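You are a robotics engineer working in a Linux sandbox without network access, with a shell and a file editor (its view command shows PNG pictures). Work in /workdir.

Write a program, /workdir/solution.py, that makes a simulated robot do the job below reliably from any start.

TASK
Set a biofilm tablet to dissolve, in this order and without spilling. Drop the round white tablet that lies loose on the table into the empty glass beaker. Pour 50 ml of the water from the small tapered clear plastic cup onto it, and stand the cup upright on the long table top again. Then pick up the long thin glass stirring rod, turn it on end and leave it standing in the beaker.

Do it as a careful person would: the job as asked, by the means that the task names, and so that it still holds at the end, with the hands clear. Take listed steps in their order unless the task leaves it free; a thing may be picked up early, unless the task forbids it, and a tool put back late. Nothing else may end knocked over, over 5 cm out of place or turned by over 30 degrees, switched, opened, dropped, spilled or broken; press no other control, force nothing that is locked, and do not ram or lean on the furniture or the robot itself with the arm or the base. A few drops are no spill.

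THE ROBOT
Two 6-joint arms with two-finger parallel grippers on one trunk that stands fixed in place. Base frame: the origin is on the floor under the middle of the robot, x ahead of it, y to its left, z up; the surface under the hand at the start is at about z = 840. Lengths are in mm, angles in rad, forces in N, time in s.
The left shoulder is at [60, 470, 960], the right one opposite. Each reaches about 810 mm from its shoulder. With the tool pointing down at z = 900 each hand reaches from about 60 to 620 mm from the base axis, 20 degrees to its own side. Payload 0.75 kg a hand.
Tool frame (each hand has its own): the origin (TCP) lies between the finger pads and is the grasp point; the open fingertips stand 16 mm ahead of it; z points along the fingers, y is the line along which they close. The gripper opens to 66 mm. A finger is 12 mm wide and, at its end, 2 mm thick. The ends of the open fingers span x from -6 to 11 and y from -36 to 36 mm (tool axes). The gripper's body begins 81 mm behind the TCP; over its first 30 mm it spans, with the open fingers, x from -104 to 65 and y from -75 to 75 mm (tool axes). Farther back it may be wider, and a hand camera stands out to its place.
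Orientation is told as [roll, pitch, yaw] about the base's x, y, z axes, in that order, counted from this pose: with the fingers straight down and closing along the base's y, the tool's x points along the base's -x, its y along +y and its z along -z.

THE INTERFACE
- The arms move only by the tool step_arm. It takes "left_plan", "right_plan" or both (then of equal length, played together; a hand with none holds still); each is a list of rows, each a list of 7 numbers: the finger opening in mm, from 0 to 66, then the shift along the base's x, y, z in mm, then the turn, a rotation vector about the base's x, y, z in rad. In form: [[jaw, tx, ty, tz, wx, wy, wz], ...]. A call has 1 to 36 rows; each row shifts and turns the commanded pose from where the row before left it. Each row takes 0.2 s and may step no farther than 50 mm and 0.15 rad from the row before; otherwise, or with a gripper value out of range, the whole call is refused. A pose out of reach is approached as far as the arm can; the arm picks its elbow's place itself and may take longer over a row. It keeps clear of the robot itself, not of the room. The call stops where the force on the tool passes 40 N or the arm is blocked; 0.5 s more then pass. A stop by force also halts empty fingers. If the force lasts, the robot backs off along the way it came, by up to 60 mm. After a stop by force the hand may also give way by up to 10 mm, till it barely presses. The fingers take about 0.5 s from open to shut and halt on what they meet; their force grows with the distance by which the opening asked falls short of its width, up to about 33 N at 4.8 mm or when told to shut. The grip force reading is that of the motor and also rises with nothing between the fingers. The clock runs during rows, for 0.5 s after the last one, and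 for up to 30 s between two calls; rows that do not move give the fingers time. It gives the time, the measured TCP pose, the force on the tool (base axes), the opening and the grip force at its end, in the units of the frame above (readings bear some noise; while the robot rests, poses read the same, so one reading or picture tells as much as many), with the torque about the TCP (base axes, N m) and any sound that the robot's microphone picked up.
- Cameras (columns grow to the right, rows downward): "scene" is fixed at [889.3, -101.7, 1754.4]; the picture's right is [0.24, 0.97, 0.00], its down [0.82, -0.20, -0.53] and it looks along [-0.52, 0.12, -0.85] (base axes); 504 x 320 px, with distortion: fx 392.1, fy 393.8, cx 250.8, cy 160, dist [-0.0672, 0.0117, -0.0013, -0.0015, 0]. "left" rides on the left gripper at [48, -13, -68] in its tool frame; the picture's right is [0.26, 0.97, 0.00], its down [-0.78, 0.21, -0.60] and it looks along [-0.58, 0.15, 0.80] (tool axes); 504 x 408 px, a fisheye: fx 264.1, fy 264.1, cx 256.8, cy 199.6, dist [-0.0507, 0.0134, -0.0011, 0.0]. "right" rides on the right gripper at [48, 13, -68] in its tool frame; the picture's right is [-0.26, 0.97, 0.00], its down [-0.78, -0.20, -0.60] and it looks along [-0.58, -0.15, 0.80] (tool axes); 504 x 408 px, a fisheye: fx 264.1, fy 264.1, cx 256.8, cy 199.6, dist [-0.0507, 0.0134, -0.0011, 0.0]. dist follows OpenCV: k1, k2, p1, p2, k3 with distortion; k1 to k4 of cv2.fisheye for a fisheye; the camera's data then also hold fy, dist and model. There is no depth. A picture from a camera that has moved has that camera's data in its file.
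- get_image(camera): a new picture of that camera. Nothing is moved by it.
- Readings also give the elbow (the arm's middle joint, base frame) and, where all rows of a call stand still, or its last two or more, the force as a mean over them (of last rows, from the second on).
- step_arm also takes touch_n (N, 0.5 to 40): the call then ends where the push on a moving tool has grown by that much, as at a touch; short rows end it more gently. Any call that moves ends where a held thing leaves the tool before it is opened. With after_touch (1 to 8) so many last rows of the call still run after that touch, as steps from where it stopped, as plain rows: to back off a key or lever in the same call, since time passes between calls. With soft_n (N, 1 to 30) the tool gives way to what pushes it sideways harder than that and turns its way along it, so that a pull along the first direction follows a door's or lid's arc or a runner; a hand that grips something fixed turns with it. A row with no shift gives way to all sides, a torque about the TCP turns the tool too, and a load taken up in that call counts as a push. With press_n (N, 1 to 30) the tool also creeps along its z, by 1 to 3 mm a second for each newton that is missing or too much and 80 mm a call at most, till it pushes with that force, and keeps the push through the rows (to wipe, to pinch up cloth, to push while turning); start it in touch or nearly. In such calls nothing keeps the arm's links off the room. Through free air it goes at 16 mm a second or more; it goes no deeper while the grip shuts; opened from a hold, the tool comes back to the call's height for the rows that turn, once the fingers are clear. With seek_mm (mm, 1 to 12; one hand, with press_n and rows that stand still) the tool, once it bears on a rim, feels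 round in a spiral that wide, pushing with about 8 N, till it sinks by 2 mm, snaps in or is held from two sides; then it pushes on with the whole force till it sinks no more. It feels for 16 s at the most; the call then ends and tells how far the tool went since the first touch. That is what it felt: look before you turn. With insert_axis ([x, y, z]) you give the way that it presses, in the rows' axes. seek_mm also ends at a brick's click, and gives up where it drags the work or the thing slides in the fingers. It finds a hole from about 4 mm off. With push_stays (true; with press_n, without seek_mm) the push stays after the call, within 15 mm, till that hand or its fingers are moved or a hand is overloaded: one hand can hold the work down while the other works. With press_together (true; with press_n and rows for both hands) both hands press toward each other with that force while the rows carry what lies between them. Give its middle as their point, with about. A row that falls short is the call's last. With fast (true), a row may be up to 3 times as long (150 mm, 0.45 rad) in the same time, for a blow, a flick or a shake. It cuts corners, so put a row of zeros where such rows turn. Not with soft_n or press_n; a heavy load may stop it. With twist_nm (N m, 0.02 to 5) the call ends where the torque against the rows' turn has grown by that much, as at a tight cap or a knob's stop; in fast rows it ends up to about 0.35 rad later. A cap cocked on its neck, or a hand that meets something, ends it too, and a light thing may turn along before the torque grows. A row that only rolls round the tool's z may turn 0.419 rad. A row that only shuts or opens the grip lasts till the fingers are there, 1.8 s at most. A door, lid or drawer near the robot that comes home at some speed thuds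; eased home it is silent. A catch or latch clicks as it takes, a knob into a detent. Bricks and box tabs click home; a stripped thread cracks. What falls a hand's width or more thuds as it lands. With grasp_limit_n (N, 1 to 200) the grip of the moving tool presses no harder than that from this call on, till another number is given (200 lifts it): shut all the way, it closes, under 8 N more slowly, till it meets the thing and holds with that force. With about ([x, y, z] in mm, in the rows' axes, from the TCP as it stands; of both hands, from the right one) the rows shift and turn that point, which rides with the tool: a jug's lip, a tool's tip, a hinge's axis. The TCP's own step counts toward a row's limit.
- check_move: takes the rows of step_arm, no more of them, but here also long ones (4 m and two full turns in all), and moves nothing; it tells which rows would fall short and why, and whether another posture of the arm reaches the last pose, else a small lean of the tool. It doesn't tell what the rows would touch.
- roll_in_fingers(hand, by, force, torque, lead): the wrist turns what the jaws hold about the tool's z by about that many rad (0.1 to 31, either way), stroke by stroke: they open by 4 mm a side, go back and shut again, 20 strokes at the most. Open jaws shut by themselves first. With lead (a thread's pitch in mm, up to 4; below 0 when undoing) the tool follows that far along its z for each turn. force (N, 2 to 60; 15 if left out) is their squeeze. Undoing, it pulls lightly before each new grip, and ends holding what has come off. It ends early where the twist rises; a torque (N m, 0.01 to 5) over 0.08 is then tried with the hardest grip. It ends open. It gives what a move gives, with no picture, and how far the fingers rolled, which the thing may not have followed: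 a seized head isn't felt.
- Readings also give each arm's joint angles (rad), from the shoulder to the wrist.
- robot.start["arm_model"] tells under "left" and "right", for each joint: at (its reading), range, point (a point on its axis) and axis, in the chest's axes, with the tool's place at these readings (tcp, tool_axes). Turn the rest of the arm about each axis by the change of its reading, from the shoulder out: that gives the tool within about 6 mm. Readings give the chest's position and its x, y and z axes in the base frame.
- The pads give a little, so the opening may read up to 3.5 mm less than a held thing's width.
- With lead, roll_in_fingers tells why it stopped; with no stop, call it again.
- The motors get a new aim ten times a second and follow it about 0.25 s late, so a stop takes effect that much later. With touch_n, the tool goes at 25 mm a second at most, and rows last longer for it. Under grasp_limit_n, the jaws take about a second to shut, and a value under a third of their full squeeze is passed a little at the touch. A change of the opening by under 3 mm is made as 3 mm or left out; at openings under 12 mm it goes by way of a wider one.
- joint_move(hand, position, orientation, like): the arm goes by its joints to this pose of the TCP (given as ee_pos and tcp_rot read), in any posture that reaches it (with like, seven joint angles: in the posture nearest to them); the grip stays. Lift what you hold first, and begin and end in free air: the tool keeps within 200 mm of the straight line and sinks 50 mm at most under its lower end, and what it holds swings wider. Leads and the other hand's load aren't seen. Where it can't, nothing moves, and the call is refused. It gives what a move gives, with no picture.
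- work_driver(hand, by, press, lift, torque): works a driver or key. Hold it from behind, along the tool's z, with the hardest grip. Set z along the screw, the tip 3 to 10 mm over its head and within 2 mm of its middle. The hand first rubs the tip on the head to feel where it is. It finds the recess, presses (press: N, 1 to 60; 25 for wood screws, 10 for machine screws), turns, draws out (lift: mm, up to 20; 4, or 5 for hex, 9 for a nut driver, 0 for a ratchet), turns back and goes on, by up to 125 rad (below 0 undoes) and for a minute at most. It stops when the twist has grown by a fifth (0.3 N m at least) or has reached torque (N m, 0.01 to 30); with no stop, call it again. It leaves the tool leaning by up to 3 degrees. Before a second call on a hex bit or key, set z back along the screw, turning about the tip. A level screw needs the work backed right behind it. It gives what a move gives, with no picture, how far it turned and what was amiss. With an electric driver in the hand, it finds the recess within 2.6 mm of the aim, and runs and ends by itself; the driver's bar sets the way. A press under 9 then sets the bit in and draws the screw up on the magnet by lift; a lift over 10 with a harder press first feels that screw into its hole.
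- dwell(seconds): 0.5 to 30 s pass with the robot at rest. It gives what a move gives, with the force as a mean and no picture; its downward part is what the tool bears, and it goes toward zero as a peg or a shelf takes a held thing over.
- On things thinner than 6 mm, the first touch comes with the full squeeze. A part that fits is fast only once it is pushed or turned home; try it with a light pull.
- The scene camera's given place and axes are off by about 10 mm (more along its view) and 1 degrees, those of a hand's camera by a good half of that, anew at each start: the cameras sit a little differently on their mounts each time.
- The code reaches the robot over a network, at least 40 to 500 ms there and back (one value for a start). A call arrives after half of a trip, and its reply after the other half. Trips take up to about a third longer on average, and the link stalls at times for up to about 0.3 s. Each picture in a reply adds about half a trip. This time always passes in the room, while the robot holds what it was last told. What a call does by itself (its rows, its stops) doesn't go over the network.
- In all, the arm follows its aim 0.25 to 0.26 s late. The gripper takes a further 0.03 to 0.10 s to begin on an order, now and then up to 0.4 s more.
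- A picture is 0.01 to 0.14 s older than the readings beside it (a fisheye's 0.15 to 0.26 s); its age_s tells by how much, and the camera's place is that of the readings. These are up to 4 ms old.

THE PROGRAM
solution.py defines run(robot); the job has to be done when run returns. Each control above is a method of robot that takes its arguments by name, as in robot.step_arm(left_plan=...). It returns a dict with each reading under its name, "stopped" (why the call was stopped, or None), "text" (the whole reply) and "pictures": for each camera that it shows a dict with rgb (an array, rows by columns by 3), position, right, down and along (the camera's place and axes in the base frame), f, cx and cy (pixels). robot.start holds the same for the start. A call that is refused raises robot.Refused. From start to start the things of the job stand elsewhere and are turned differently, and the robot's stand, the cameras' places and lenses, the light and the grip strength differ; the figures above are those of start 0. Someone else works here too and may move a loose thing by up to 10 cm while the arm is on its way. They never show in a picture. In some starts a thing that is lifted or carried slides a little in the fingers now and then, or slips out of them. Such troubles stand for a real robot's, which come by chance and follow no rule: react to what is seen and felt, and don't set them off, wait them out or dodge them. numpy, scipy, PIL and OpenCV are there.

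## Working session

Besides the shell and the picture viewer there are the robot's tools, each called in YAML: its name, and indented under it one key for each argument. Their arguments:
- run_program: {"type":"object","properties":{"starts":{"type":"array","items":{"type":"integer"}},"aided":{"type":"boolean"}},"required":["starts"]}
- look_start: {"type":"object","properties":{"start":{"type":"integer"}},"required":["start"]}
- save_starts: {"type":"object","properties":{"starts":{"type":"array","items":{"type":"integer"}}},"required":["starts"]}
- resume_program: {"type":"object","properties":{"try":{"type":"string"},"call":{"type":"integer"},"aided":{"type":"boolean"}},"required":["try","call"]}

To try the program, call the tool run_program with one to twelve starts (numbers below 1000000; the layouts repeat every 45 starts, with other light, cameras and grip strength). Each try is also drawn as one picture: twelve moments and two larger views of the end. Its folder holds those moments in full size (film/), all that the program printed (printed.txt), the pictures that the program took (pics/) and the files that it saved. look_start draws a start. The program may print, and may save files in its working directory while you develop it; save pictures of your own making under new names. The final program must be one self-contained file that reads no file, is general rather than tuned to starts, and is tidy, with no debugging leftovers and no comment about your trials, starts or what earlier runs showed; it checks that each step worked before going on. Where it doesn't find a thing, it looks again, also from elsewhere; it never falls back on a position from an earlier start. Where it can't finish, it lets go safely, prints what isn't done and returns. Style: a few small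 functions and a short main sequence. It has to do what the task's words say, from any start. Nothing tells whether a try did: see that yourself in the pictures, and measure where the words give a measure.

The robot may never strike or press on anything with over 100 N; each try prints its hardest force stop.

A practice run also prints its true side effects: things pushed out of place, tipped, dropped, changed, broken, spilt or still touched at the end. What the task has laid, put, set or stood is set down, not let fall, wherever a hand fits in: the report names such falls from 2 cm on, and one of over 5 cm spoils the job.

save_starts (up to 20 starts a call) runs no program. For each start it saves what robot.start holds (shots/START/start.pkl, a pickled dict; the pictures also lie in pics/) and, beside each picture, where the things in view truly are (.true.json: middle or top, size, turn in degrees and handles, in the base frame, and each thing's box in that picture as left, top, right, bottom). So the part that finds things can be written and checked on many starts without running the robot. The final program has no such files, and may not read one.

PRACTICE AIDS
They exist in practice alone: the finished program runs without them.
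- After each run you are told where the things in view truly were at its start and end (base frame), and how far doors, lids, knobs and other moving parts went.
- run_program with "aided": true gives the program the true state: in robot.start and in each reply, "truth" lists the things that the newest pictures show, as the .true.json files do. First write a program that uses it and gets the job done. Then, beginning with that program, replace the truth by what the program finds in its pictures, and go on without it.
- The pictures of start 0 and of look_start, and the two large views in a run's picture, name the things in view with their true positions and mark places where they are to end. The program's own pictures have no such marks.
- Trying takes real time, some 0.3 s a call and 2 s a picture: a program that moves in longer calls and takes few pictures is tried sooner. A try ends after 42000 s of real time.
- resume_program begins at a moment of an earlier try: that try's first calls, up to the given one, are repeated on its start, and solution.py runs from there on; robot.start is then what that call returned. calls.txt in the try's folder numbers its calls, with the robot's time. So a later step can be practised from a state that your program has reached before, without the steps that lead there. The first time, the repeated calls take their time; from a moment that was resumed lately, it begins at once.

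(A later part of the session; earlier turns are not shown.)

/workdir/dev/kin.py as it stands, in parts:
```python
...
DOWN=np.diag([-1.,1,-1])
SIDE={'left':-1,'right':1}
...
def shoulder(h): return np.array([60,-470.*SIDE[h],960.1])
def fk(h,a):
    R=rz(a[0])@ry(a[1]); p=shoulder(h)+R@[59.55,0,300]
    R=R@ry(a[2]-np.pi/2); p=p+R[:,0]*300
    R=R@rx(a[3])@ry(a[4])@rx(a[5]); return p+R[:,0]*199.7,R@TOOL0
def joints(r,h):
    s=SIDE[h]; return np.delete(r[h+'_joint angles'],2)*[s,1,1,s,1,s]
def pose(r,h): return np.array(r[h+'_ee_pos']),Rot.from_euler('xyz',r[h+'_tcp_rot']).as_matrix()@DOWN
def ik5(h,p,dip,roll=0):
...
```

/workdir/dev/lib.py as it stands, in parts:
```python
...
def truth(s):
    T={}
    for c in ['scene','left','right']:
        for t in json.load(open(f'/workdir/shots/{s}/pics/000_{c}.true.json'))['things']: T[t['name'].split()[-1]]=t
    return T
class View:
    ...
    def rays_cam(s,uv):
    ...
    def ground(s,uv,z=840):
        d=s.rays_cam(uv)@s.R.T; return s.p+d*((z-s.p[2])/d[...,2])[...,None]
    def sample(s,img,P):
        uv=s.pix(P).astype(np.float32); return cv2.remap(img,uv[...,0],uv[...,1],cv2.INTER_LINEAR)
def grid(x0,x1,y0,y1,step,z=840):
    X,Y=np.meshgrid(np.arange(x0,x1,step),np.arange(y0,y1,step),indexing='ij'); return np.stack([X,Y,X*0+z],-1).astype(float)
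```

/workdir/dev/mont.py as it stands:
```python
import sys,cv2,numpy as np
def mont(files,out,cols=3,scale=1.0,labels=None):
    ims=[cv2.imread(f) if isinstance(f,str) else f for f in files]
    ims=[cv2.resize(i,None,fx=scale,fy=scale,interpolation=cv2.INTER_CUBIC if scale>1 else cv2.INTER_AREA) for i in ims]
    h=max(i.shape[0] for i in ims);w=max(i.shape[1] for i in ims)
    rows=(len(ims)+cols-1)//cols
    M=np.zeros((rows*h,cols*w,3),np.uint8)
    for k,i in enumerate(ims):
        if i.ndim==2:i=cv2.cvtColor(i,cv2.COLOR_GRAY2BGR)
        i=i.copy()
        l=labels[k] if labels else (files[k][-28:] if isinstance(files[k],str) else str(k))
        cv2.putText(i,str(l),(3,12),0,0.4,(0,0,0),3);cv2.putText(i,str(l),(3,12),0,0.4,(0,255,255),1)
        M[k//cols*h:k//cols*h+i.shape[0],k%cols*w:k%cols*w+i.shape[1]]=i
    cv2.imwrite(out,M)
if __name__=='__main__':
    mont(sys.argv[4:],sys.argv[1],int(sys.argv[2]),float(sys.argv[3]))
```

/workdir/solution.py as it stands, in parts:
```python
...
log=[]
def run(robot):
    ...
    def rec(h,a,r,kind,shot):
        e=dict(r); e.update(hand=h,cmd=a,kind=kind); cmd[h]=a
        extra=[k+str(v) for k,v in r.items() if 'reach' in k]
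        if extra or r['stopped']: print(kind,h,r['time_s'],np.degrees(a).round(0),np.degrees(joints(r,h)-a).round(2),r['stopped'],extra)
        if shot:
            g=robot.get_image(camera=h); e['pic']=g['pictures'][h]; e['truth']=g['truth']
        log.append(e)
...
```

run_program:
  starts: [9]
  aided: true

```text
start 9: the program ran to its end; ended at 271 s after 145 calls; force stops 0; side effects: none; picture: runs/005_start9/film.png
truly, at the start (base frame, mm): pool tablet middle [494.0, 169.0, 850.0], turned 12.0 degrees; lab beaker middle [527.0, 40.0, 887.0], turned 160.0 degrees; dosing cup middle [471.0, 299.0, 874.0], turned 144.0 degrees; patio table top [640.0, -250.0, 840.0], turned -90.0 degrees; stirring rod middle [425.0, -175.0, 843.0], turned -148.0 degrees
truly, at the end (base frame, mm): pool tablet middle [494.0, 169.0, 850.0], turned 12.0 degrees; lab beaker middle [527.0, 40.0, 887.0], turned 160.0 degrees; dosing cup middle [471.0, 299.0, 874.0], turned 144.0 degrees; patio table top [640.0, -250.0, 840.0], turned -90.0 degrees; stirring rod middle [425.0, -175.0, 843.0], turned -148.0 degrees; grout brush middle [364.0, -659.0, 848.0], turned -90.0 degrees; sample cell middle [612.0, -299.0, 872.0], turned -90.0 degrees; sample cell middle [624.0, -337.0, 872.0], turned -90.0 degrees; sample cell middle [600.0, -261.0, 872.0], turned -90.0 degrees
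truly, parts that move: meter hood turns from 0 (shut) to 105 (open) degrees: -0 at the start, -0 to -0 on the way, -0 at the end; power key slides from 0 (shut) to 2 (open) mm: -0 at the start, -0 to -0 on the way, -0 at the end; zero key slides from 0 (shut) to 2 (open) mm: -0 at the start, -0 to -0 on the way, -0 at the end
 []
go right 157.2 [25. 20. 69.  0. 56. 47.] [ 0.05  0.49  0.32  0.    0.31 -0.21] None []
go right 160.8 [42. 26. 72.  0. 34.  0.] [-0.06  0.38  0.11 -0.29  0.42  0.52] None []
go right 165.8 [39. 50. 21.  0. 65. 42.] [ 0.15  0.59  0.4  -0.17  0.18 -0.32] None []
go right 171.3 [36. 15. 79.  0. 69.  0.] [ 0.02  2.07  0.38  0.   -0.13 -0.17] None []
go right 174.7 [ 56.  23.  67.   0.  64. -43.] [-0.13  0.21  0.75  0.    0.43  0.03] None []
go right 178.1 [45.  8. 80.  0. 58.  0.] [ 0.31  2.1   0.21  0.11  0.11 -0.29] None []
go right 181.6 [ 52.  13.  82.   0.  40. -43.] [-0.04  0.38 -0.1  -0.4   0.71  0.39] None []
go right 184.9 [37.  2. 95.  0. 51. -0.] [ 0.23  2.16 -0.39  0.    0.41 -0.29] None []
go right 189.7 [18. 21. 70.  0. 71. 75.] [ 0.2   0.12  1.05 -0.11 -0.6  -0.25] None []
go right 194.5 [30. 14. 73.  0. 89. -0.] [-0.25  2.42 -0.28  0.11  0.14 -0.11] None []
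go right 198.7 [ 39.  43.  33.   0. 106.  17.] [-0.39  0.36  0.72  0.11 -0.3  -0.78] None []
go right 203.7 [38. 11. 84.  0. 67.  0.] [ 0.06  2.38 -0.16  0.    0.52  0.11] None []
go right 208.5 [39.  0. 89.  0. 92. 76.] [-0.25  1.61  0.26  0.   -0.03 -0.11] None []
go right 213.2 [ 26. -21. 116.   0.  63.  -0.] [ 0.16  1.49 -0.11 -0.11  0.3   0.4 ] None []
go right 217.2 [25.  4. 91.  0. 77. 58.] [ 0.18  0.12  0.56 -0.17  0.08 -0.14] None []
go right 221.2 [38.  4. 86.  0. 87.  0.] [-0.26  0.36  0.79  0.11 -0.06  0.  ] None []
go right 225.2 [ 36. -22. 115.   0.  51. -57.] [ 0.2   1.61 -0.38 -0.29  0.77 -0.04] None []
go right 230.6 [ 35.  27.  59.   0. 105.  -0.] [ 0.17  0.17  0.91 -0.11 -0.33 -0.52] None []
go right 233.2 [ 50.  35.  45.   0. 104. -16.] [-0.26  0.58  0.4   0.11  0.24 -0.01] None []
go right 236.4 [39. 28. 55.  0. 67.  0.] [ 0.21  2.29  0.34 -0.11  0.35 -0.52] None []
go right 240.4 [39. 13. 92.  0. 15.  0.] [ 0.09  2.35  0.04  0.29  0.28 -0.57] None []
go right 243.9 [ 39.  17. 108.   0. -35.   0.] [ 0.09  0.13  0.1  -0.17  0.47 -0.11] None []
go right 247.1 [39. 13. 96.  0.  7.  0.] [ 0.21  2.28  1.17  0.4  -0.76 -0.8 ] None []
go right 251.7 [39. 13. 96.  0.  7. 69.] [-0.02  2.16  0.48 -1.89  0.27  1.43] None []
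go right 256.1 [39. 28. 55.  0. 67. 69.] [ 0.09  0.4   0.46 -0.17  0.24  0.06] None []
go right 262.1 [ 39.  17. 108.   0. -35.  69.] [ 0.09  2.14  0.1  -0.11  0.47  0.23] None []
go right 268.1 [39. 28. 55.  0. 67.  0.] [-0.02  0.28  0.86  0.17 -0.22 -0.29] None []
jm right 270.2 [ 15. -17.  96.   0.  96.   0.] [ 0.25  1.36 -0.06  0.11 -0.43  0.11] None []
```

```bash
cd /workdir; head -12 runs/005_start9/printed.txt | cut -c1-220; grep -c reach runs/005_start9/printed.txt; sed -i "s/^        print(kind,h/        if extra or r['stopped']: print(kind,h/" solution.py
```

```text
every row is in reach
jm left 1.9 [-15. -17.  96.   0.  96.   0.] [-0.25  1.59 -0.35 -0.    0.43 -0.17] None []
jm right 4.2 [ 15. -17.  96.   0.  96.   0.] [ 0.25  1.7  -0.35  0.11  0.43  0.29] None []
go left 6.0 [-15. -17.  96.   0.  96.   0.] [-0.08  1.36 -0.   -0.    0.26 -0.  ] None []
go left 7.7 [-15. -17.  96.   0.  96.   0.] [-0.08  1.36 -0.   -0.11  0.26 -0.  ] None []
go left 9.5 [-15. -17.  96.   0.  96.   0.] [-0.08  1.36 -0.   -0.11  0.26 -0.  ] None []
go left 11.4 [-15. -17.  96.   0.  96.   0.] [-0.08  1.3   0.11 -0.    0.26 -0.  ] None []
go left 13.8 [-20.  -5.  91.   0.  85.  -0.] [ 0.27  0.05  0.76 -0.17  0.4   0.17] None []
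go left 17.4 [-33.  -7. 112.   0.  39. -23.] [ 0.07  1.6  -0.04 -0.4   0.63  0.57] None []
go left 20.0 [-31. -21. 126.   0.  32.  -0.] [-0.05  1.35  0.29 -0.    0.17  0.11] None []
go left 26.1 [-56.  18.  61.   0.  89.  60.] [-0.04  0.38  0.39  0.11  0.17 -0.3 ] None []
go left 30.3 [-31.  16.  85.   0.  31.  -0.] [-0.07  2.41  0.03 -0.4   0.21  0.69] None []
1
```

run_program:
  starts: [1,2,24]
  aided: true

```text
start 1: the program ran to its end; ended at 268 s after 145 calls; force stops 0; side effects: none; picture: runs/006_start1/film.png
truly, at the start (base frame, mm): pool tablet middle [264.0, 276.0, 850.0], turned 11.0 degrees; lab beaker middle [508.0, 11.0, 887.0], turned 130.0 degrees; dosing cup middle [515.0, 321.0, 874.0], turned 172.0 degrees; patio table top [590.0, -350.0, 840.0], turned -90.0 degrees; stirring rod middle [523.0, -146.0, 843.0], turned 165.0 degrees; sample cell middle [550.0, -256.0, 872.0], turned -90.0 degrees; sample cell middle [562.0, -294.0, 872.0], turned -90.0 degrees
truly, at the end (base frame, mm): pool tablet middle [264.0, 276.0, 850.0], turned 11.0 degrees; lab beaker middle [508.0, 11.0, 887.0], turned 130.0 degrees; dosing cup middle [515.0, 321.0, 874.0], turned 172.0 degrees; patio table top [590.0, -350.0, 840.0], turned -90.0 degrees; stirring rod middle [523.0, -146.0, 843.0], turned 165.0 degrees; sample cell middle [574.0, -332.0, 872.0], turned -90.0 degrees; sample cell middle [562.0, -294.0, 872.0], turned -90.0 degrees; sample cell middle [550.0, -256.0, 872.0], turned -90.0 degrees; grout brush middle [314.0, -759.0, 848.0], turned -90.0 degrees
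every row is in reach

start 2: the program ran to its end; ended at 285 s after 145 calls; force stops 0; side effects: none; picture: runs/006_start2/film.png
truly, at the start (base frame, mm): pool tablet middle [287.0, 109.0, 850.0], turned -71.0 degrees; lab beaker middle [554.0, -50.0, 887.0], turned 115.0 degrees; dosing cup middle [442.0, 266.0, 874.0], turned -172.0 degrees; patio table top [590.0, -200.0, 840.0], turned -90.0 degrees; stirring rod middle [356.0, -146.0, 843.0], turned -66.0 degrees
truly, at the end (base frame, mm): pool tablet middle [287.0, 109.0, 850.0], turned -71.0 degrees; lab beaker middle [554.0, -50.0, 887.0], turned 115.0 degrees; dosing cup middle [442.0, 266.0, 874.0], turned -172.0 degrees; patio table top [590.0, -200.0, 840.0], turned -90.0 degrees; stirring rod middle [356.0, -146.0, 843.0], turned -66.0 degrees; sample cell middle [550.0, -366.0, 872.0], turned -90.0 degrees; sample cell middle [562.0, -404.0, 872.0], turned -90.0 degrees; grout brush middle [314.0, -609.0, 848.0], turned -90.0 degrees; sample cell middle [574.0, -442.0, 872.0], turned -90.0 degrees; power key middle [560.0, -632.0, 878.0], slid to -0.0 (shut 0.0, open 2.0); zero key middle [560.0, -660.0, 878.0], slid to -0.0 (shut 0.0, open 2.0); read key middle [560.0, -688.0, 878.0], slid to -0.0 (shut 0.0, open 2.0); biofilm spray trigger middle [560.0, -773.0, 1065.0], turned to -0.0 degrees (shut 0.0, open 20.0)
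truly, parts that move: power key slides from 0 (shut) to 2 (open) mm: -0 at the start, -0 to -0 on the way, -0 at the end; zero key slides from 0 (shut) to 2 (open) mm: -0 at the start, -0 to -0 on the way, -0 at the end; read key slides from 0 (shut) to 2 (open) mm: -0 at the start, -0 to -0 on the way, -0 at the end; biofilm spray trigger turns from 0 (shut) to 20 (open) degrees: -0 at the start, -0 to -0 on the way, -0 at the end; meter hood turns from 0 (shut) to 105 (open) degrees: -0 at the start, -0 to -0 on the way, -0 at the end
every row is in reach

start 24: the program ran to its end; ended at 340 s after 145 calls; force stops 0; side effects: none; picture: runs/006_start24/film.png
truly, at the start (base frame, mm): pool tablet middle [384.0, 72.0, 850.0], turned 49.0 degrees; lab beaker middle [506.0, 79.0, 887.0], turned 131.0 degrees; dosing cup middle [516.0, 201.0, 874.0], turned 97.0 degrees; patio table top [590.0, -300.0, 840.0], turned -90.0 degrees; stirring rod middle [447.0, -134.0, 843.0], turned -156.0 degrees
truly, at the end (base frame, mm): pool tablet middle [384.0, 72.0, 850.0], turned 49.0 degrees; lab beaker middle [506.0, 79.0, 887.0], turned 131.0 degrees; dosing cup middle [516.0, 201.0, 874.0], turned 97.0 degrees; patio table top [590.0, -300.0, 840.0], turned -90.0 degrees; stirring rod middle [447.0, -134.0, 843.0], turned -156.0 degrees; sample cell middle [588.0, -380.0, 872.0], turned -90.0 degrees; sample cell middle [600.0, -418.0, 872.0], turned -90.0 degrees; sample cell middle [612.0, -456.0, 872.0], turned -90.0 degrees; grout brush middle [314.0, -709.0, 848.0], turned -90.0 degrees
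truly, parts that move: power key slides from 0 (shut) to 2 (open) mm: -0 at the start, -0 to -0 on the way, -0 at the end
every row is in reach
```

```bash
cd /workdir; cat >> dev/lib.py <<'E'
def redness(rgb):
    f=cv2.GaussianBlur(rgb.astype(np.float32),(0,0),1)
    return (f[...,0]-np.maximum(f[...,1],f[...,2]))/(f[...,0]+40)
def seam_points(v):
    red=redness(v.rgb); L=np.log(v.rgb[...,0].astype(np.float32)+20); out=[]
    for s in (1.2,3.0):
        g=lambda o:ndi.gaussian_filter(L,s,order=o)
        gx,gy,xx,xy,yy=g((0,1)),g((1,0)),g((0,2)),g((1,1)),g((2,0))
        a=.5*np.arctan2(2*xy,xx-yy); lam=(xx+yy)/2+np.hypot((xx-yy)/2,xy); nx,ny=np.cos(a),np.sin(a)
        t=-(gx*nx+gy*ny)/np.maximum(lam,1e-6)
        out.append((lam*s*s,t,nx,ny,np.full_like(t,s)))
    st,t,nx,ny,s=np.where(out[0][0]>out[1][0],out[0],out[1])
    m=(st>.05)&(np.abs(t)<.5); y,x=np.nonzero(m); n=np.c_[nx[m],ny[m]]; uv=np.c_[x,y]+n*t[m][:,None]
    ok=np.ones(len(uv),bool)
    for sg in(-1,1):
        q=uv+sg*n*(2.5*s[m]+1)[:,None]; ok&=ndi.map_coordinates(red,q.T[::-1],order=1)>.27
    uv,n=uv[ok],n[ok]; d=v.rays_cam(uv); e=np.cross(d,v.rays_cam(uv+n[:,::-1]*[1,-1])); 
    return uv,d,e/np.linalg.norm(e,axis=1)[:,None]
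def seam_res(p,R,d,x0,pitch):
    w=d@R.T; h=p[2]-840; x=p[0]-w[:,0]*h/np.minimum(w[:,2],-.02); xs=x0+np.round((x-x0)/pitch)*pitch
    dx=xs-p[0]; return (w[:,0]*h+w[:,2]*dx)/np.hypot(h,dx)
def fit_seams(v,x0,pitch):
    uv,d,n=seam_points(v); w=d@v.R.T; G=v.ground(uv)
    k=(w[:,2]<-.15)&(np.abs(n@v.R[1])<.25)&(G[:,0]<900)&(G[:,0]>200)
    uv,d,n=uv[k],d[k],n[k]
    r=least_squares(lambda a:np.r_[n@(Rot.from_rotvec([a[0],0,a[1]]).as_matrix()@v.R)[1]/.03,a/.06],[0,0],loss='cauchy')
    R1=Rot.from_rotvec([r.x[0],0,r.x[1]]).as_matrix()@v.R
    k=np.abs(n@R1[1])<.1; uv,d,n=uv[k],d[k],n[k]
    best=None; ds=d[::max(1,len(d)//150)]
    for b in np.radians(np.arange(-8,8.1,1)):
        R2=Rot.from_rotvec([0,b,0]).as_matrix()@R1
        for dx in range(-24,25,6):
            for dz in range(-24,25,6):
                c=np.minimum((seam_res(v.p+[dx,0,dz],R2,ds,x0,pitch)/.025)**2,1).mean()+1e-5*(dx*dx+dz*dz)
                if best is None or c<best[0]: best=(c,R2,dx,dz)
    _,R2,dx,dz=best
    def f(a): return seam_res(v.p+[a[3],0,a[4]],Rot.from_rotvec(a[:3]).as_matrix()@R2,d,x0,pitch)*v.f[0]
    r=least_squares(f,[0,0,0,dx,dz],loss='cauchy',f_scale=2,x_scale=[.01]*3+[3,3]); r=least_squares(f,r.x,loss='cauchy',f_scale=.5,x_scale=[.01]*3+[3,3])
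    a=r.x; k=np.abs(r.fun)<1
    return v.p+[a[3],0,a[4]],Rot.from_rotvec(a[:3]).as_matrix()@R2,uv[k],d[k],r.fun
E
cat > /tmp/a.py <<'E'
import sys; sys.path.insert(0,'/workdir/dev')
from lib import *
from kin import *
for run,s in [('005_start9',9),('006_start1',1),('006_start2',2),('006_start24',24)]:
    L=pickle.load(open(f'runs/{run}/log.pkl','rb')); T=truth(s); out=[]
    for i,e in enumerate(L):
        h=e['hand']; v=View(e['pic']); p,R=pose(e,h); a=joints(e,h); pf,Rf=fk(h,a)
        P,Q,uv,d,res=fit_seams(v,T['table']['top'][0],88)
        p0,R0=v.p,v.R; v.p,v.R=P,Q
        c=np.array(T['tablet']['centre']); im=v.sample(v.rgb,grid(c[0]-70,c[0]+70,c[1]-70,c[1]+70,.5,860)).astype(np.float32)
        W=im.min(2); th=np.percentile(W,97)*.85; lab,nl=ndi.label(W>th); tb=None
        if th>130:
            k=np.argmax(np.bincount(lab.ravel())[1:])+1; ar=(lab==k).sum()/4
            if 1700<ar<2100: tb=np.array(ndi.center_of_mass(lab==k))/2-70; tb=np.r_[tb,2*np.sqrt(ar/np.pi)]
        out.append(dict(h=h,a=a,cmd=e['cmd'],p0=p0,R0=R0,P=P,Q=Q,d=d,tb=tb,p=p,R=R))
        if s==9 and (i<3 or 5<i<20 or 27<i<36): print(i,h[0],np.degrees(a).round(),(p-pf).round(1),(Rf.T@(p0-pf)).round(1),'|',(P-p0)[[0,2]].round(1),np.degrees(Rot.from_matrix(Q@R0.T).as_rotvec()@Rf).round(1),len(uv),len(res),np.median(np.abs(res)).round(2),tb.round(1) if tb is not None else '')
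    pickle.dump(out,open(f'/tmp/fit{s}.pkl','wb'))
E
time python3 /tmp/a.py
```

```text
0 l [-15. -15.  96.  -0.  97.  -0.] [-0.4  0.  -0.1] [ 47.1 -10.9 -68.2] | [ 18.  -13.5] [-3.  -2.3  2.7] 1101 1104 0.09 
1 r [ 15. -15.  96.   0.  97.   0.] [ 0.1 -0.3  0.2] [ 47.9  12.6 -68.3] | [2.7 1.8] [-6.3  0.5 -0.6] 1248 1285 0.08 
2 l [-15. -16.  96.  -0.  97.  -0.] [-0.1 -0.2 -0.6] [ 46.6 -11.3 -67.9] | [ 17.8 -13.6] [-2.8 -2.4  2.7] 936 948 0.08 
6 l [-20.  -5.  92.  -0.  85.   0.] [ 0.1 -0.4  0.2] [ 46.4 -11.3 -68.3] | [ 16.4 -12.2] [-3.  -2.4  3.3] 1239 1243 0.07 
7 l [-33.  -5. 112.  -0.  40. -23.] [0.5 0.4 0. ] [ 45.9 -11.1 -68.2] | [14.5 -2. ] [ 0.  -2.5  5.2] 1191 1214 0.09 [ 2.2  7.2 46.6]
8 l [-31. -20. 126.  -0.  32.   0.] [ 0.2 -0.1 -0.1] [ 46.5 -11.  -68. ] | [14.6  0.8] [-0.8 -2.7  5.4] 964 991 0.11 [ 1.3 13.7 47.8]
9 l [-56.  18.  62.   0.  89.  60.] [-0.5 -0.5 -0.4] [ 48.5 -12.4 -68.3] | [-0.5 -9.7] [-3.7  1.1  2.9] 873 900 0.11 
10 l [-31.  19.  85.  -0.  31.   1.] [0.5 0.5 0.1] [ 46.8 -10.6 -67.9] | [9.1 2.9] [-0.6 -2.4  5.3] 506 565 0.11 
11 l [-37.  -8. 107.  -0.  60. -67.] [ 0.   0.4 -0.2] [ 45.7 -12.2 -68.4] | [ 10.3 -12.7] [ 1.8 -2.9  4.6] 1010 1039 0.13 [ 1.4 -1.4 47.3]
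12 l [-46. -10. 108.   1.  37.  -1.] [-0.1 -0.4 -0.7] [ 47.6 -11.4 -68. ] | [11.8  4.4] [-1.  -2.3  4.9] 831 867 0.09 
13 l [-41. -14. 121.  -0.  43. -35.] [-0.1 -0.4 -0.5] [ 46.5 -11.6 -68.1] | [14.8 -9.8] [ 0.4 -3.5  5.4] 1153 1185 0.13 
14 l [-50.  26.  55.  -0.  72.  -0.] [ 0.5  0.4 -0.4] [ 47.6 -10.8 -68.3] | [10.4 -2.9] [-2.3 -2.2  3.6] 799 856 0.07 
15 l [-17.  36.  36.  -0. 104.  58.] [0.  0.3 0.4] [ 48.9 -11.  -68.8] | [  4.5 -12.4] [-3.8  1.6  2.4] 1176 1265 0.12 
16 l [-54.  28.  61.  -0.  82.   0.] [-0.2 -0.3 -0.5] [ 47.6 -11.1 -68.5] | [  9.5 -10.7] [-2.9 -2.5  3.3] 1202 1236 0.1 [ 1.4 14.9 47.5]
17 l [-28.  19.  78.  -0.  62. -38.] [ 0.1  0.5 -0.6] [ 46.1 -11.2 -68. ] | [13.5 -3.9] [-0.4 -2.2  4.3] 810 816 0.08 
18 l [-49.   5.  81.  -0.  81.  -0.] [-0.4 -0.4  0.4] [ 47.6 -11.6 -68.8] | [ 13.  -10.9] [-2.9 -2.6  3.4] 1181 1241 0.11 [ 1.6 15.4 46.9]
19 l [-32. -18. 117.   0.  62.  34.] [ 0.1 -0.1 -0.5] [ 48.  -11.  -67.8] | [14.3 -6.8] [-3.6 -0.9  4.4] 1060 1094 0.11 [ 1.5 19.6 46.7]
28 l [-39.  30.  55.   0.  68.  -0.] [ 0.1 -0.4 -0.2] [ 46.9 -10.9 -68. ] | [10.2 -3.4] [-2.3 -2.2  4. ] 756 814 0.09 
29 l [-39.  16.  91.  -0.  16.   0.] [0.3 0.4 0. ] [ 46.8 -11.1 -68.4] | [7.2 6.7] [ 0.5 -2.2  5.2] 352 402 0.1 
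30 l [-39.  17. 108.   0. -34.  -0.] [-0.1 -0.2  0.3] [ 46.6 -11.2 -67.4] | [-3.5 -1.9] [-0.7 -3.   0. ] 5 5 0.01 
31 l [-39.  15.  96.  -1.   6.   1.] [ 0.2 -0.5  0.6] [ 46.2 -11.1 -68.2] | [5.  7.1] [ 1.7 -2.4  5.3] 259 318 0.14 
32 l [-39.  15.  96.  -2.   7.  70.] [-0.1 -0.2 -0.2] [ 48.7 -11.3 -68.1] | [-6.4  6.3] [-2.2 -1.7  5.4] 458 507 0.11 
33 l [-39.  28.  56.  -0.  67.  69.] [ 0.1 -0.3  0.5] [ 48.9 -11.2 -68.7] | [-2.  -4.1] [-3.2  1.4  4. ] 960 1004 0.16 
34 l [-39.  19. 108.   1. -34.  68.] [ 0.4  0.1 -0.1] [ 49.2 -11.4 -67.8] | [-14.3  10.2] [-1.6 -3.3  4.2] 157 191 0.17 
35 l [-39.  28.  56.   0.  67.  -0.] [-0.2 -0.4  0.2] [ 46.8 -11.3 -68.5] | [10.5 -3.7] [-2.2 -2.3  4.1] 774 824 0.1 /workdir/dev/lib.py:76: RuntimeWarning: Mean of empty slice.
  c=np.minimum((seam_res(v.p+[dx,0,dz],R2,ds,x0,pitch)/.025)**2,1).mean()+1e-5*(dx*dx+dz*dz)
numpy/_core/_methods.py:144: RuntimeWarning: invalid value encountered in scalar divide
  ret = ret.dtype.type(ret / rcount)

real	0m26.881s
user	0m25.556s
sys	0m1.200s
```

```bash
cd /workdir; cat > /tmp/b.py <<'E'
import sys; sys.path.insert(0,'/workdir/dev')
from lib import *
from kin import *
def levers(a):
    d2=np.sin(a[1]+.196)*306; f=a[1]+a[2]-np.pi/2; d3=np.cos(f)*300; d5=np.cos(f+a[4])
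    return np.array([(d2*1.6+d3*1.2+d5*100)/900,(d3*1.2+d5*100)/450,d5])
def model(h,a,x,Rc):
    b=a+x[:6]*.01745; l=levers(a); b[[1,2,4]]+=x[6:9]*l*.01745
    p,R=fk(h,b); pc=np.array([48,12.5*SIDE[h],-68.3])+x[9:12]
    P=p+R@pc; Q=R@Rot.from_rotvec(x[12:15]*.01745).as_matrix()@Rc
    B=Rot.from_rotvec([x[15]*.01745,x[16]*.01745,0]).as_matrix(); S=shoulder(h)
    return S+B@(P-S)+x[17:20],B@Q
for name,sig in [('offs',[3]*6+[.001]*3+[5]*3+[.6]*3+[.001]*2+[.01]*3),('offs+sag',[3]*6+[3]*3+[5]*3+[.6]*3+[.001]*2+[.01]*3),('+camrot',[3]*6+[3]*3+[10]*3+[5]*3+[.001]*2+[.01]*3),('all',[3]*6+[3]*3+[10]*3+[5]*3+[1]*2+[5]*3)]:
  print(name)
  for s in (9,1,2,24):
    F=pickle.load(open(f'/tmp/fit{s}.pkl','rb'))
    for h in SIDE:
        E=[e for e in F if e['h']==h and len(e['d'])>400]
        Rc=Rot.from_matrix([fk(h,e['a'])[1].T@e['R0'] for e in E]).mean().as_matrix()
        def res(x):
            o=[]
            for e in E:
                P,Q=model(h,e['a'],x,Rc); dp=P-e['P']; dp[1]=dp[1]+e['tb'][1] if e['tb'] is not None else 0
                o.append(np.r_[dp,np.degrees(Rot.from_matrix(Q@e['Q'].T).as_rotvec())])
            return np.array(o)
        r=least_squares(lambda x:np.r_[(res(x)/[1,1,1,.2,.2,.2]).ravel(),x/sig],np.zeros(20),loss='soft_l1',f_scale=2)
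        x=r.x; print(s,h[0],res(x).std(0).round(1),'|',*([x[:6].round(1),x[6:9].round(1),x[9:12].round(1),x[12:15].round(1),x[15:].round(1)] if name in('+camrot','all') else []))
print(Rc.round(4).tolist())
E
python3 /tmp/b.py
```

```text
offs
9 l [1.6 1.4 1.4 0.1 0.3 0.1] |
9 r [1.8 2.  2.5 0.2 0.2 0.2] |
1 l [1.7 1.4 1.6 0.1 0.2 0.1] |
1 r [1.5 0.  0.8 0.1 0.1 0.1] |
2 l [2.  1.1 1.6 0.1 0.1 0.1] |
2 r [2.  0.9 1.6 0.1 0.1 0.1] |
24 l [2.2 0.8 4.2 0.6 0.7 0.3] |
24 r [1.8 3.8 1.2 0.1 0.1 0.1] |
offs+sag
9 l [1.6 1.5 1.4 0.1 0.3 0.1] |
9 r [1.2 1.8 1.9 0.2 0.3 0.2] |
1 l [1.4 1.4 1.1 0.1 0.2 0.1] |
1 r [1.4 0.  0.8 0.1 0.1 0.1] |
2 l [1.8 1.1 1.2 0.1 0.1 0.1] |
2 r [1.6 0.8 1.1 0.1 0.2 0.1] |
24 l [2.2 0.9 4.2 0.6 0.7 0.3] |
24 r [1.7 3.7 1.1 0.1 0.1 0.1] |
+camrot
9 l [1.6 1.5 1.4 0.1 0.3 0.1] | [-1.5 -0.3  2.1  3.1 -3.3  0.3] [-0.  -1.3  0.2] [-13.6   2.1   9.2] [-0.   0.2  1.1] [ 0. -0. -0. -0. -0.]
9 r [1.2 1.8 1.9 0.2 0.3 0.2] | [-2.   2.  -1.5  6.5  0.1 -0.7] [-1.5  0.7  0.1] [ 3.6 -3.3 -4.1] [ 0.1  0.2 -1.1] [ 0.  0.  0.  0. -0.]
1 l [1.4 1.4 1.1 0.1 0.2 0.1] | [-1.   1.2 -1.3  3.3 -0.7 -0.3] [-0.8  1.5 -0. ] [-1.8  1.3  5.8] [ 0.2  0.1 -1. ] [ 0. -0.  0. -0. -0.]
1 r [1.4 0.  0.8 0.1 0.1 0.1] | [ 0.7  0.3  2.5 -2.  -3.  -0.8] [-0.1 -1.9  0.5] [ 0.1 -4.8 12.7] [-0.   0.1 -1.3] [-0. -0. -0. -0. -0.]
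2 l [1.8 1.  1.2 0.1 0.1 0.1] | [ 1.1  1.1 -2.  -3.2  0.3  0.3] [-0.9  1.9 -0.3] [-9.9  3.  12.4] [ 0.2 -0.3  0.8] [ 0.  0.  0. -0. -0.]
2 r [1.6 0.8 1.1 0.1 0.2 0.1] | [-0.6  1.4 -1.5  2.3  0.6  0.2] [-1.   0.7  0. ] [-5.2 -2.8 -5.1] [0.  0.3 0.8] [ 0.  0.  0.  0. -0.]
24 l [2.2 0.9 4.2 0.6 0.7 0.3] | [ 0.1 -0.8  4.  -2.2 -4.7 -0.4] [ 0.3 -3.   0.7] [-5.  -4.9 10. ] [-0.5 -0.3  0.3] [ 0. -0. -0. -0. -0.]
24 r [1.7 3.7 1.1 0.1 0.1 0.1] | [ 0.8  0.8 -0.6 -2.1 -1.2 -0.9] [-0.4  0.6  0.1] [ 5.2  4.2 -4.1] [-0.3 -0.4 -3.1] [-0. -0.  0.  0. -0.]
all
9 l [1.4 1.2 1.4 0.1 0.3 0.1] | [-1.3 -0.   0.9  3.1 -2.1  0.5] [-0.3 -1.7  0.3] [-14.6   3.6   6. ] [0.  0.2 1.2] [ 0.1  0.2 -3.  -1.3 -9.5]
9 r [1.2 1.1 1.2 0.1 0.2 0.1] | [-1.5  0.1  1.5  6.   0.4 -0.5] [-0.4 -1.9  0.5] [ 6.6 -1.6 -7.2] [ 0.1  0.1 -0.8] [ 0.4  0.4  9.2  3.7 -6.4]
1 l [1.2 0.8 1.1 0.1 0.2 0.1] | [-1.   0.4 -0.5  3.1  0.5 -0.3] [-0.4 -0.1  0.1] [-1.5  0.5  1.3] [ 0.2  0.  -0.9] [  0.1  -0.1   5.1  -3.3 -11.6]
1 r [1.2 0.  0.9 0.1 0.1 0.1] | [ 0.8  0.6  2.  -1.8 -2.2 -0.8] [-0.1 -2.2  0.5] [-0.5 -5.2 11.4] [-0.   0.1 -1.3] [ 0.1 -0.4  0.8  0.  -5.5]
2 l [1.3 1.  1.  0.1 0.1 0.1] | [ 1.  -0.1  0.2 -3.   0.9  0.4] [-0.3 -0.8  0.2] [-8.   4.4  6.9] [ 0.2 -0.3  0.6] [ 0.   0.4  4.6 -4.8 -8.9]
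2 r [1.2 0.5 0.6 0.1 0.1 0.1] | [-0.4  0.2  0.4  1.9  1.2  0.3] [-0.2 -1.4  0.3] [ -2.8  -1.8 -10.6] [0.1 0.3 0.9] [ 0.3  0.3  6.5  5.5 -8.8]
24 l [1.8 0.6 4.2 0.6 0.7 0.3] | [ 0.7  0.5  0.8 -2.3 -3.5 -0.1] [-0.4 -1.6  0.6] [-8.6 -2.5  8.4] [-0.4 -0.3  0.6] [ 0.   0.1 -9.5 -1.5 -7.1]
24 r [1.5 1.3 0.8 0.1 0.1 0.1] | [ 0.7  0.1  2.8 -1.7 -0.5 -0.9] [-0.1 -3.6  0.6] [  5.9   4.3 -11.9] [-0.3 -0.4 -3.1] [ -0.3  -0.3   6.2   9.7 -12.2]
[[-0.2574, -0.7748, -0.5774], [0.9663, -0.2071, -0.1529], [-0.0011, -0.5973, 0.802]]
```

```bash
cd /workdir; cp dev/kin.py solution.py; cat >> solution.py <<'E'
log=[]
def run(robot):
    r=robot.start
    cmd={h:joints(r,h) for h in SIDE}
    def rec(h,a,r,shot):
        e=dict(r); e.update(hand=h,cmd=a); cmd[h]=a
        extra=[k+str(v) for k,v in r.items() if 'reach' in k]
        if extra or r['stopped']: print(h,r['time_s'],np.degrees(a).round(0),np.degrees(joints(r,h)-a).round(2),r['stopped'],extra)
        if shot:
            g=robot.get_image(camera=shot); e['pic']=g['pictures'][shot]; log.append(e)
    def jm(h,a,shot=None):
        p,R=fk(h,a); s=SIDE[h]
        r=robot.joint_move(hand=h,position=list(p),orientation=list(Rot.from_matrix(R@DOWN).as_euler('xyz')),like=list(np.insert(a*[s,1,1,s,1,s],2,0)))
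        rec(h,a,r,shot)
    jm('right',ik5('right',[330,-300,1120],1.5))
    jm('left',ik5('left',[450,50,1000],np.pi/2))
    jm('right',ik5('right',[350,-85,1040],.6),'right')
    for ro in(-1.57,-3.0,1.57): jm('left',ik5('left',[450,50,1000],np.pi/2,ro),'right')
    r=robot.step_arm(left_plan=[[48,0,0,0,0,0,0]]*3); rec('left',cmd['left'],r,'right')
    r=robot.step_arm(left_plan=[[0,0,0,0,0,0,0]]*3); rec('left',cmd['left'],r,'right')
    pickle.dump(log,open('log.pkl','wb'))
E
cat > /tmp/a.py <<'E'
import sys; sys.path.insert(0,'/workdir/dev')
from lib import *
ims=[cv2.imread(f'shots/{s}/pics/000_{c}.png')[90:230,110:420] for s in (2,3,5) for c in('left','right')]
mont(ims,'v/b.png',2,2.6)
E
python3 /tmp/a.py
```

```text
(no output)
```

run_program:
  starts: [2]
  aided: true

```text
start 2: the program crashed; ended at 2 s after 1 calls; force stops 0; side effects: none; picture: runs/007_start2/film.png
truly, at the start (base frame, mm): pool tablet middle [287.0, 109.0, 850.0], turned -71.0 degrees; lab beaker middle [554.0, -50.0, 887.0], turned 115.0 degrees; dosing cup middle [442.0, 266.0, 874.0], turned -172.0 degrees; patio table top [590.0, -200.0, 840.0], turned -90.0 degrees; stirring rod middle [356.0, -146.0, 843.0], turned -66.0 degrees
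truly, at the end (base frame, mm): pool tablet middle [287.0, 109.0, 850.0], turned -71.0 degrees; lab beaker middle [554.0, -50.0, 887.0], turned 115.0 degrees; dosing cup middle [442.0, 266.0, 874.0], turned -172.0 degrees; patio table top [590.0, -200.0, 840.0], turned -90.0 degrees; stirring rod middle [356.0, -146.0, 843.0], turned -66.0 degrees; sample cell middle [550.0, -366.0, 872.0], turned -90.0 degrees; sample cell middle [562.0, -404.0, 872.0], turned -90.0 degrees; sample cell middle [574.0, -442.0, 872.0], turned -90.0 degrees; grout brush middle [314.0, -609.0, 848.0], turned -90.0 degrees
Traceback (most recent call last):
  File "solution.py", line 41, in run
    jm('left',ik5('left',[450,50,1000],np.pi/2))
    ~~^^^^^^^^^^^^^^^^^^^^^^^^^^^^^^^^^^^^^^^^^^
  File "solution.py", line 37, in jm
    p,R=fk(h,a); s=SIDE[h]
        ~~^^^^^
  File "solution.py", line 11, in fk
    R=rz(a[0])@ry(a[1]); p=shoulder(h)+R@[59.55,0,300]
         ~^^^
TypeError: 'NoneType' object is not subscriptable
```

```bash
cd /workdir; python3 - <<'E'
import sys; sys.path.insert(0,'/workdir/dev')
from lib import *
ims=[(255*(cv2.imread(f)[::-1,::-1]/255.)**.6).astype(np.uint8)[30:380,60:420] for f in sorted(glob.glob('runs/007_start2/pics/*right.png'))[1:]]
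mont(ims,'v/a.png',3,1.6)
E
```

```text
Traceback (most recent call last):
  File "<stdin>", line 4, in <module>
  File "/workdir/dev/mont.py", line 5, in mont
    h=max(i.shape[0] for i in ims);w=max(i.shape[1] for i in ims)
ValueError: max() iterable argument is empty
```

View /workdir/v/a.png

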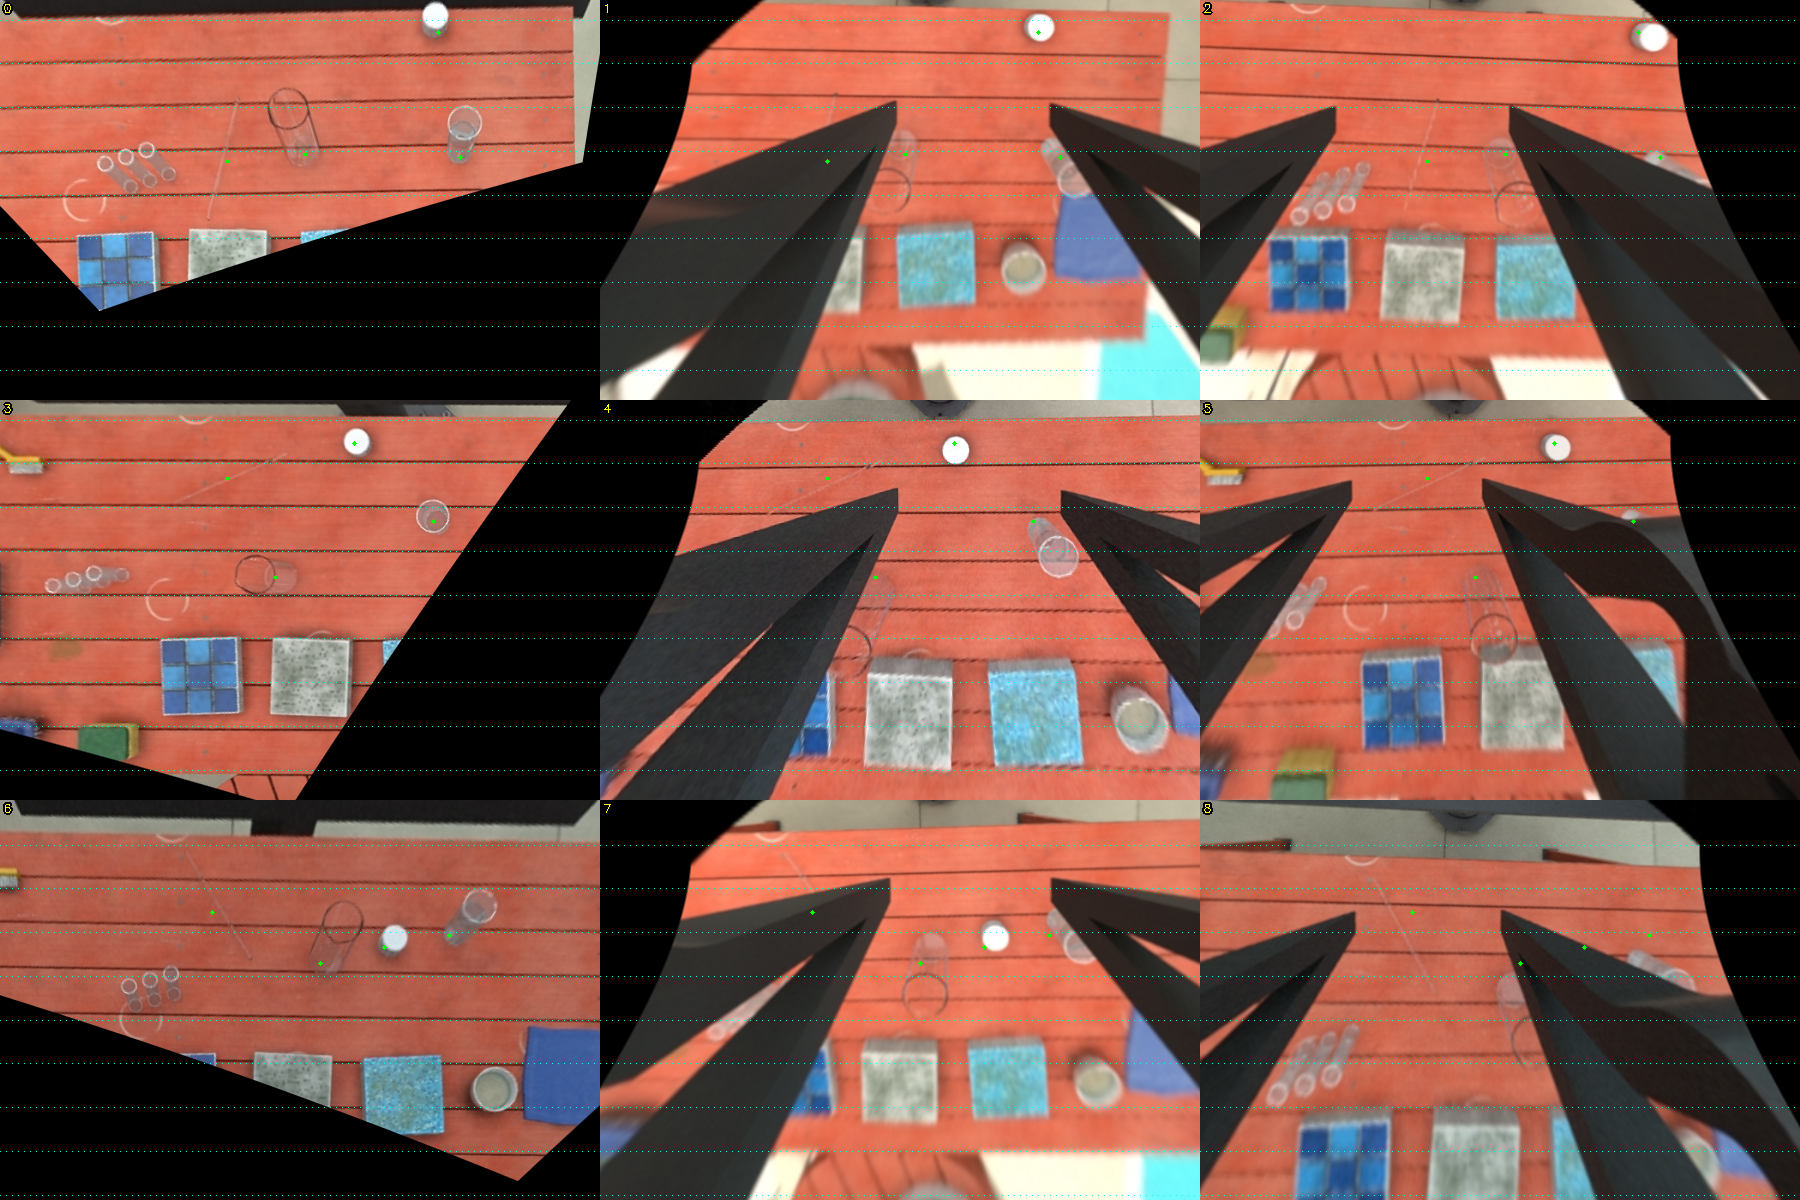

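View /workdir/v/b.png

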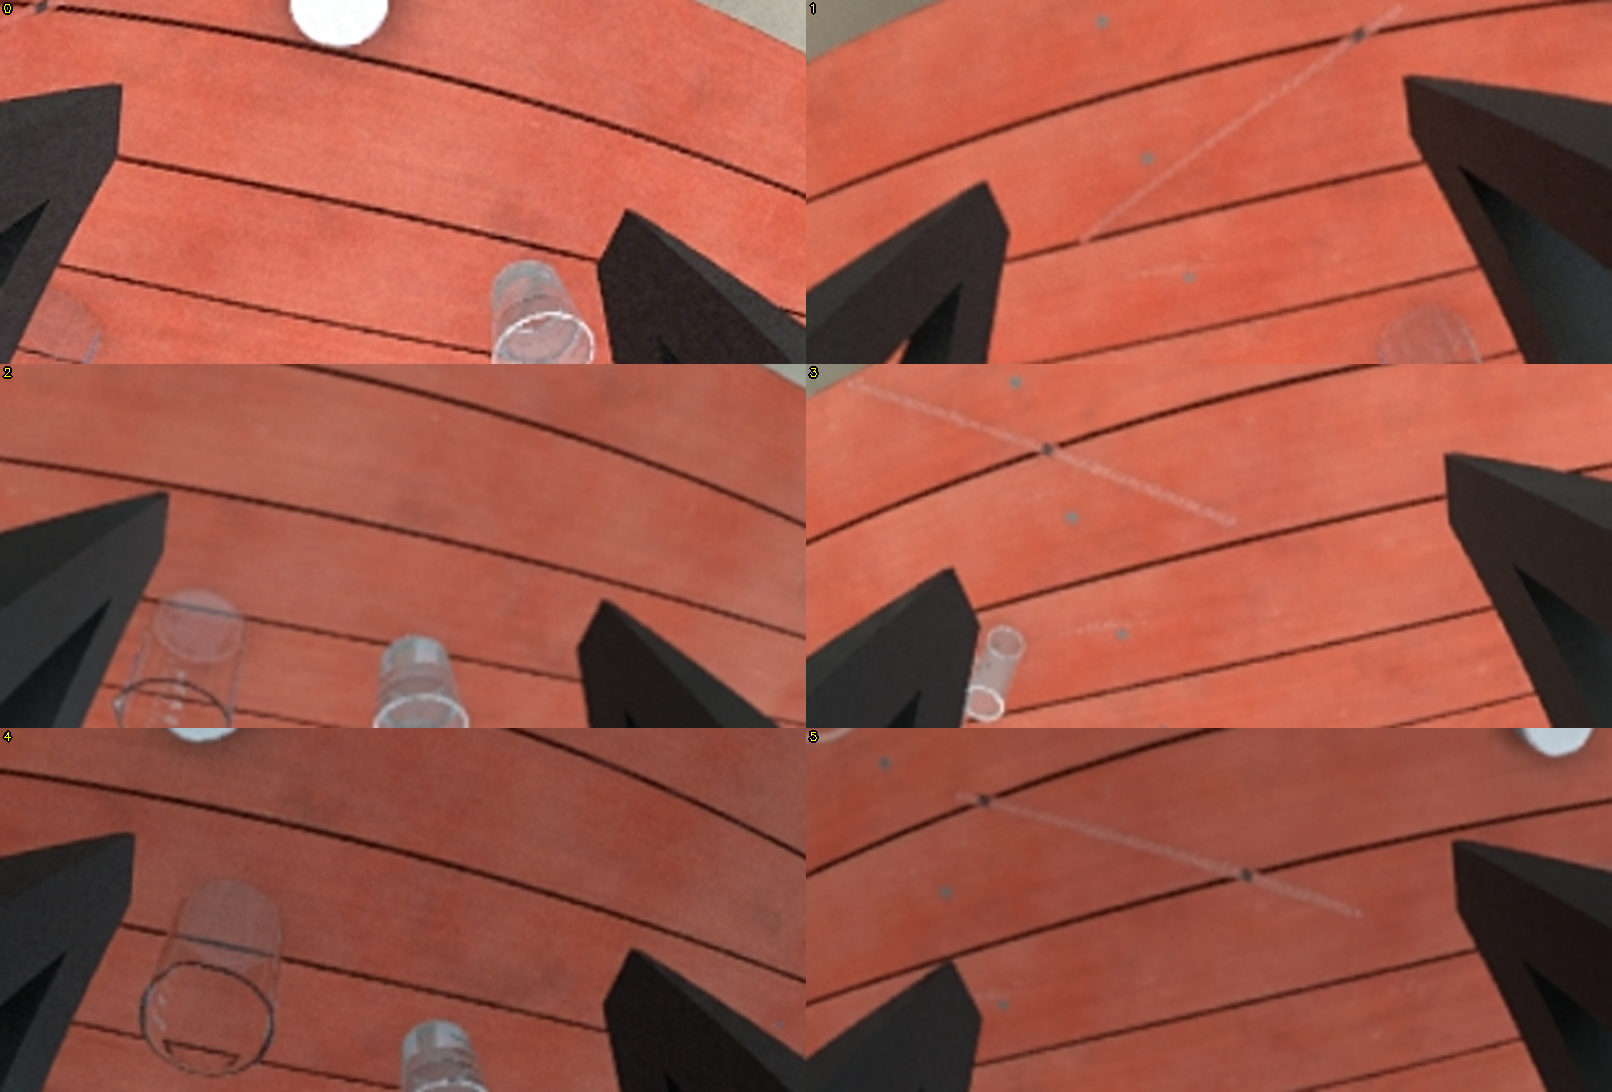

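```bash
cd /workdir; rm v/*.png; sed -i 's/\[450,50,1000\]/[420,90,1000]/g; s/\[350,-85,1040\]/[345,-45,1040]/' solution.py
```

```text
(no output)
```

run_program:
  starts: [2]
  aided: true

```text
start 2: the program ran to its end; ended at 20 s after 14 calls; force stops 0; side effects: none; picture: runs/008_start2/film.png
truly, at the start (base frame, mm): pool tablet middle [287.0, 109.0, 850.0], turned -71.0 degrees; lab beaker middle [554.0, -50.0, 887.0], turned 115.0 degrees; dosing cup middle [442.0, 266.0, 874.0], turned -172.0 degrees; patio table top [590.0, -200.0, 840.0], turned -90.0 degrees; stirring rod middle [356.0, -146.0, 843.0], turned -66.0 degrees
truly, at the end (base frame, mm): pool tablet middle [287.0, 109.0, 850.0], turned -71.0 degrees; lab beaker middle [554.0, -50.0, 887.0], turned 115.0 degrees; dosing cup middle [442.0, 266.0, 874.0], turned -172.0 degrees; patio table top [590.0, -200.0, 840.0], turned -90.0 degrees; stirring rod middle [356.0, -146.0, 843.0], turned -66.0 degrees; concrete sample middle [750.0, 20.0, 852.0], turned -92.0 degrees; vinyl sample middle [750.0, 240.0, 849.0], turned -87.0 degrees; sample cell middle [550.0, -366.0, 872.0], turned -90.0 degrees; sample cell middle [562.0, -404.0, 872.0], turned -90.0 degrees
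```

```bash
cd /workdir; python3 - <<'E'
import sys; sys.path.insert(0,'/workdir/dev')
from lib import *
ims=[(255*(cv2.imread(f)[::-1,::-1]/255.)**.6).astype(np.uint8)[30:380,60:420] for f in sorted(glob.glob('runs/008_start2/pics/*right.png'))[1:]]
mont(ims,'v/a.png',3,1.5)
E
```

```text
(no output)
```

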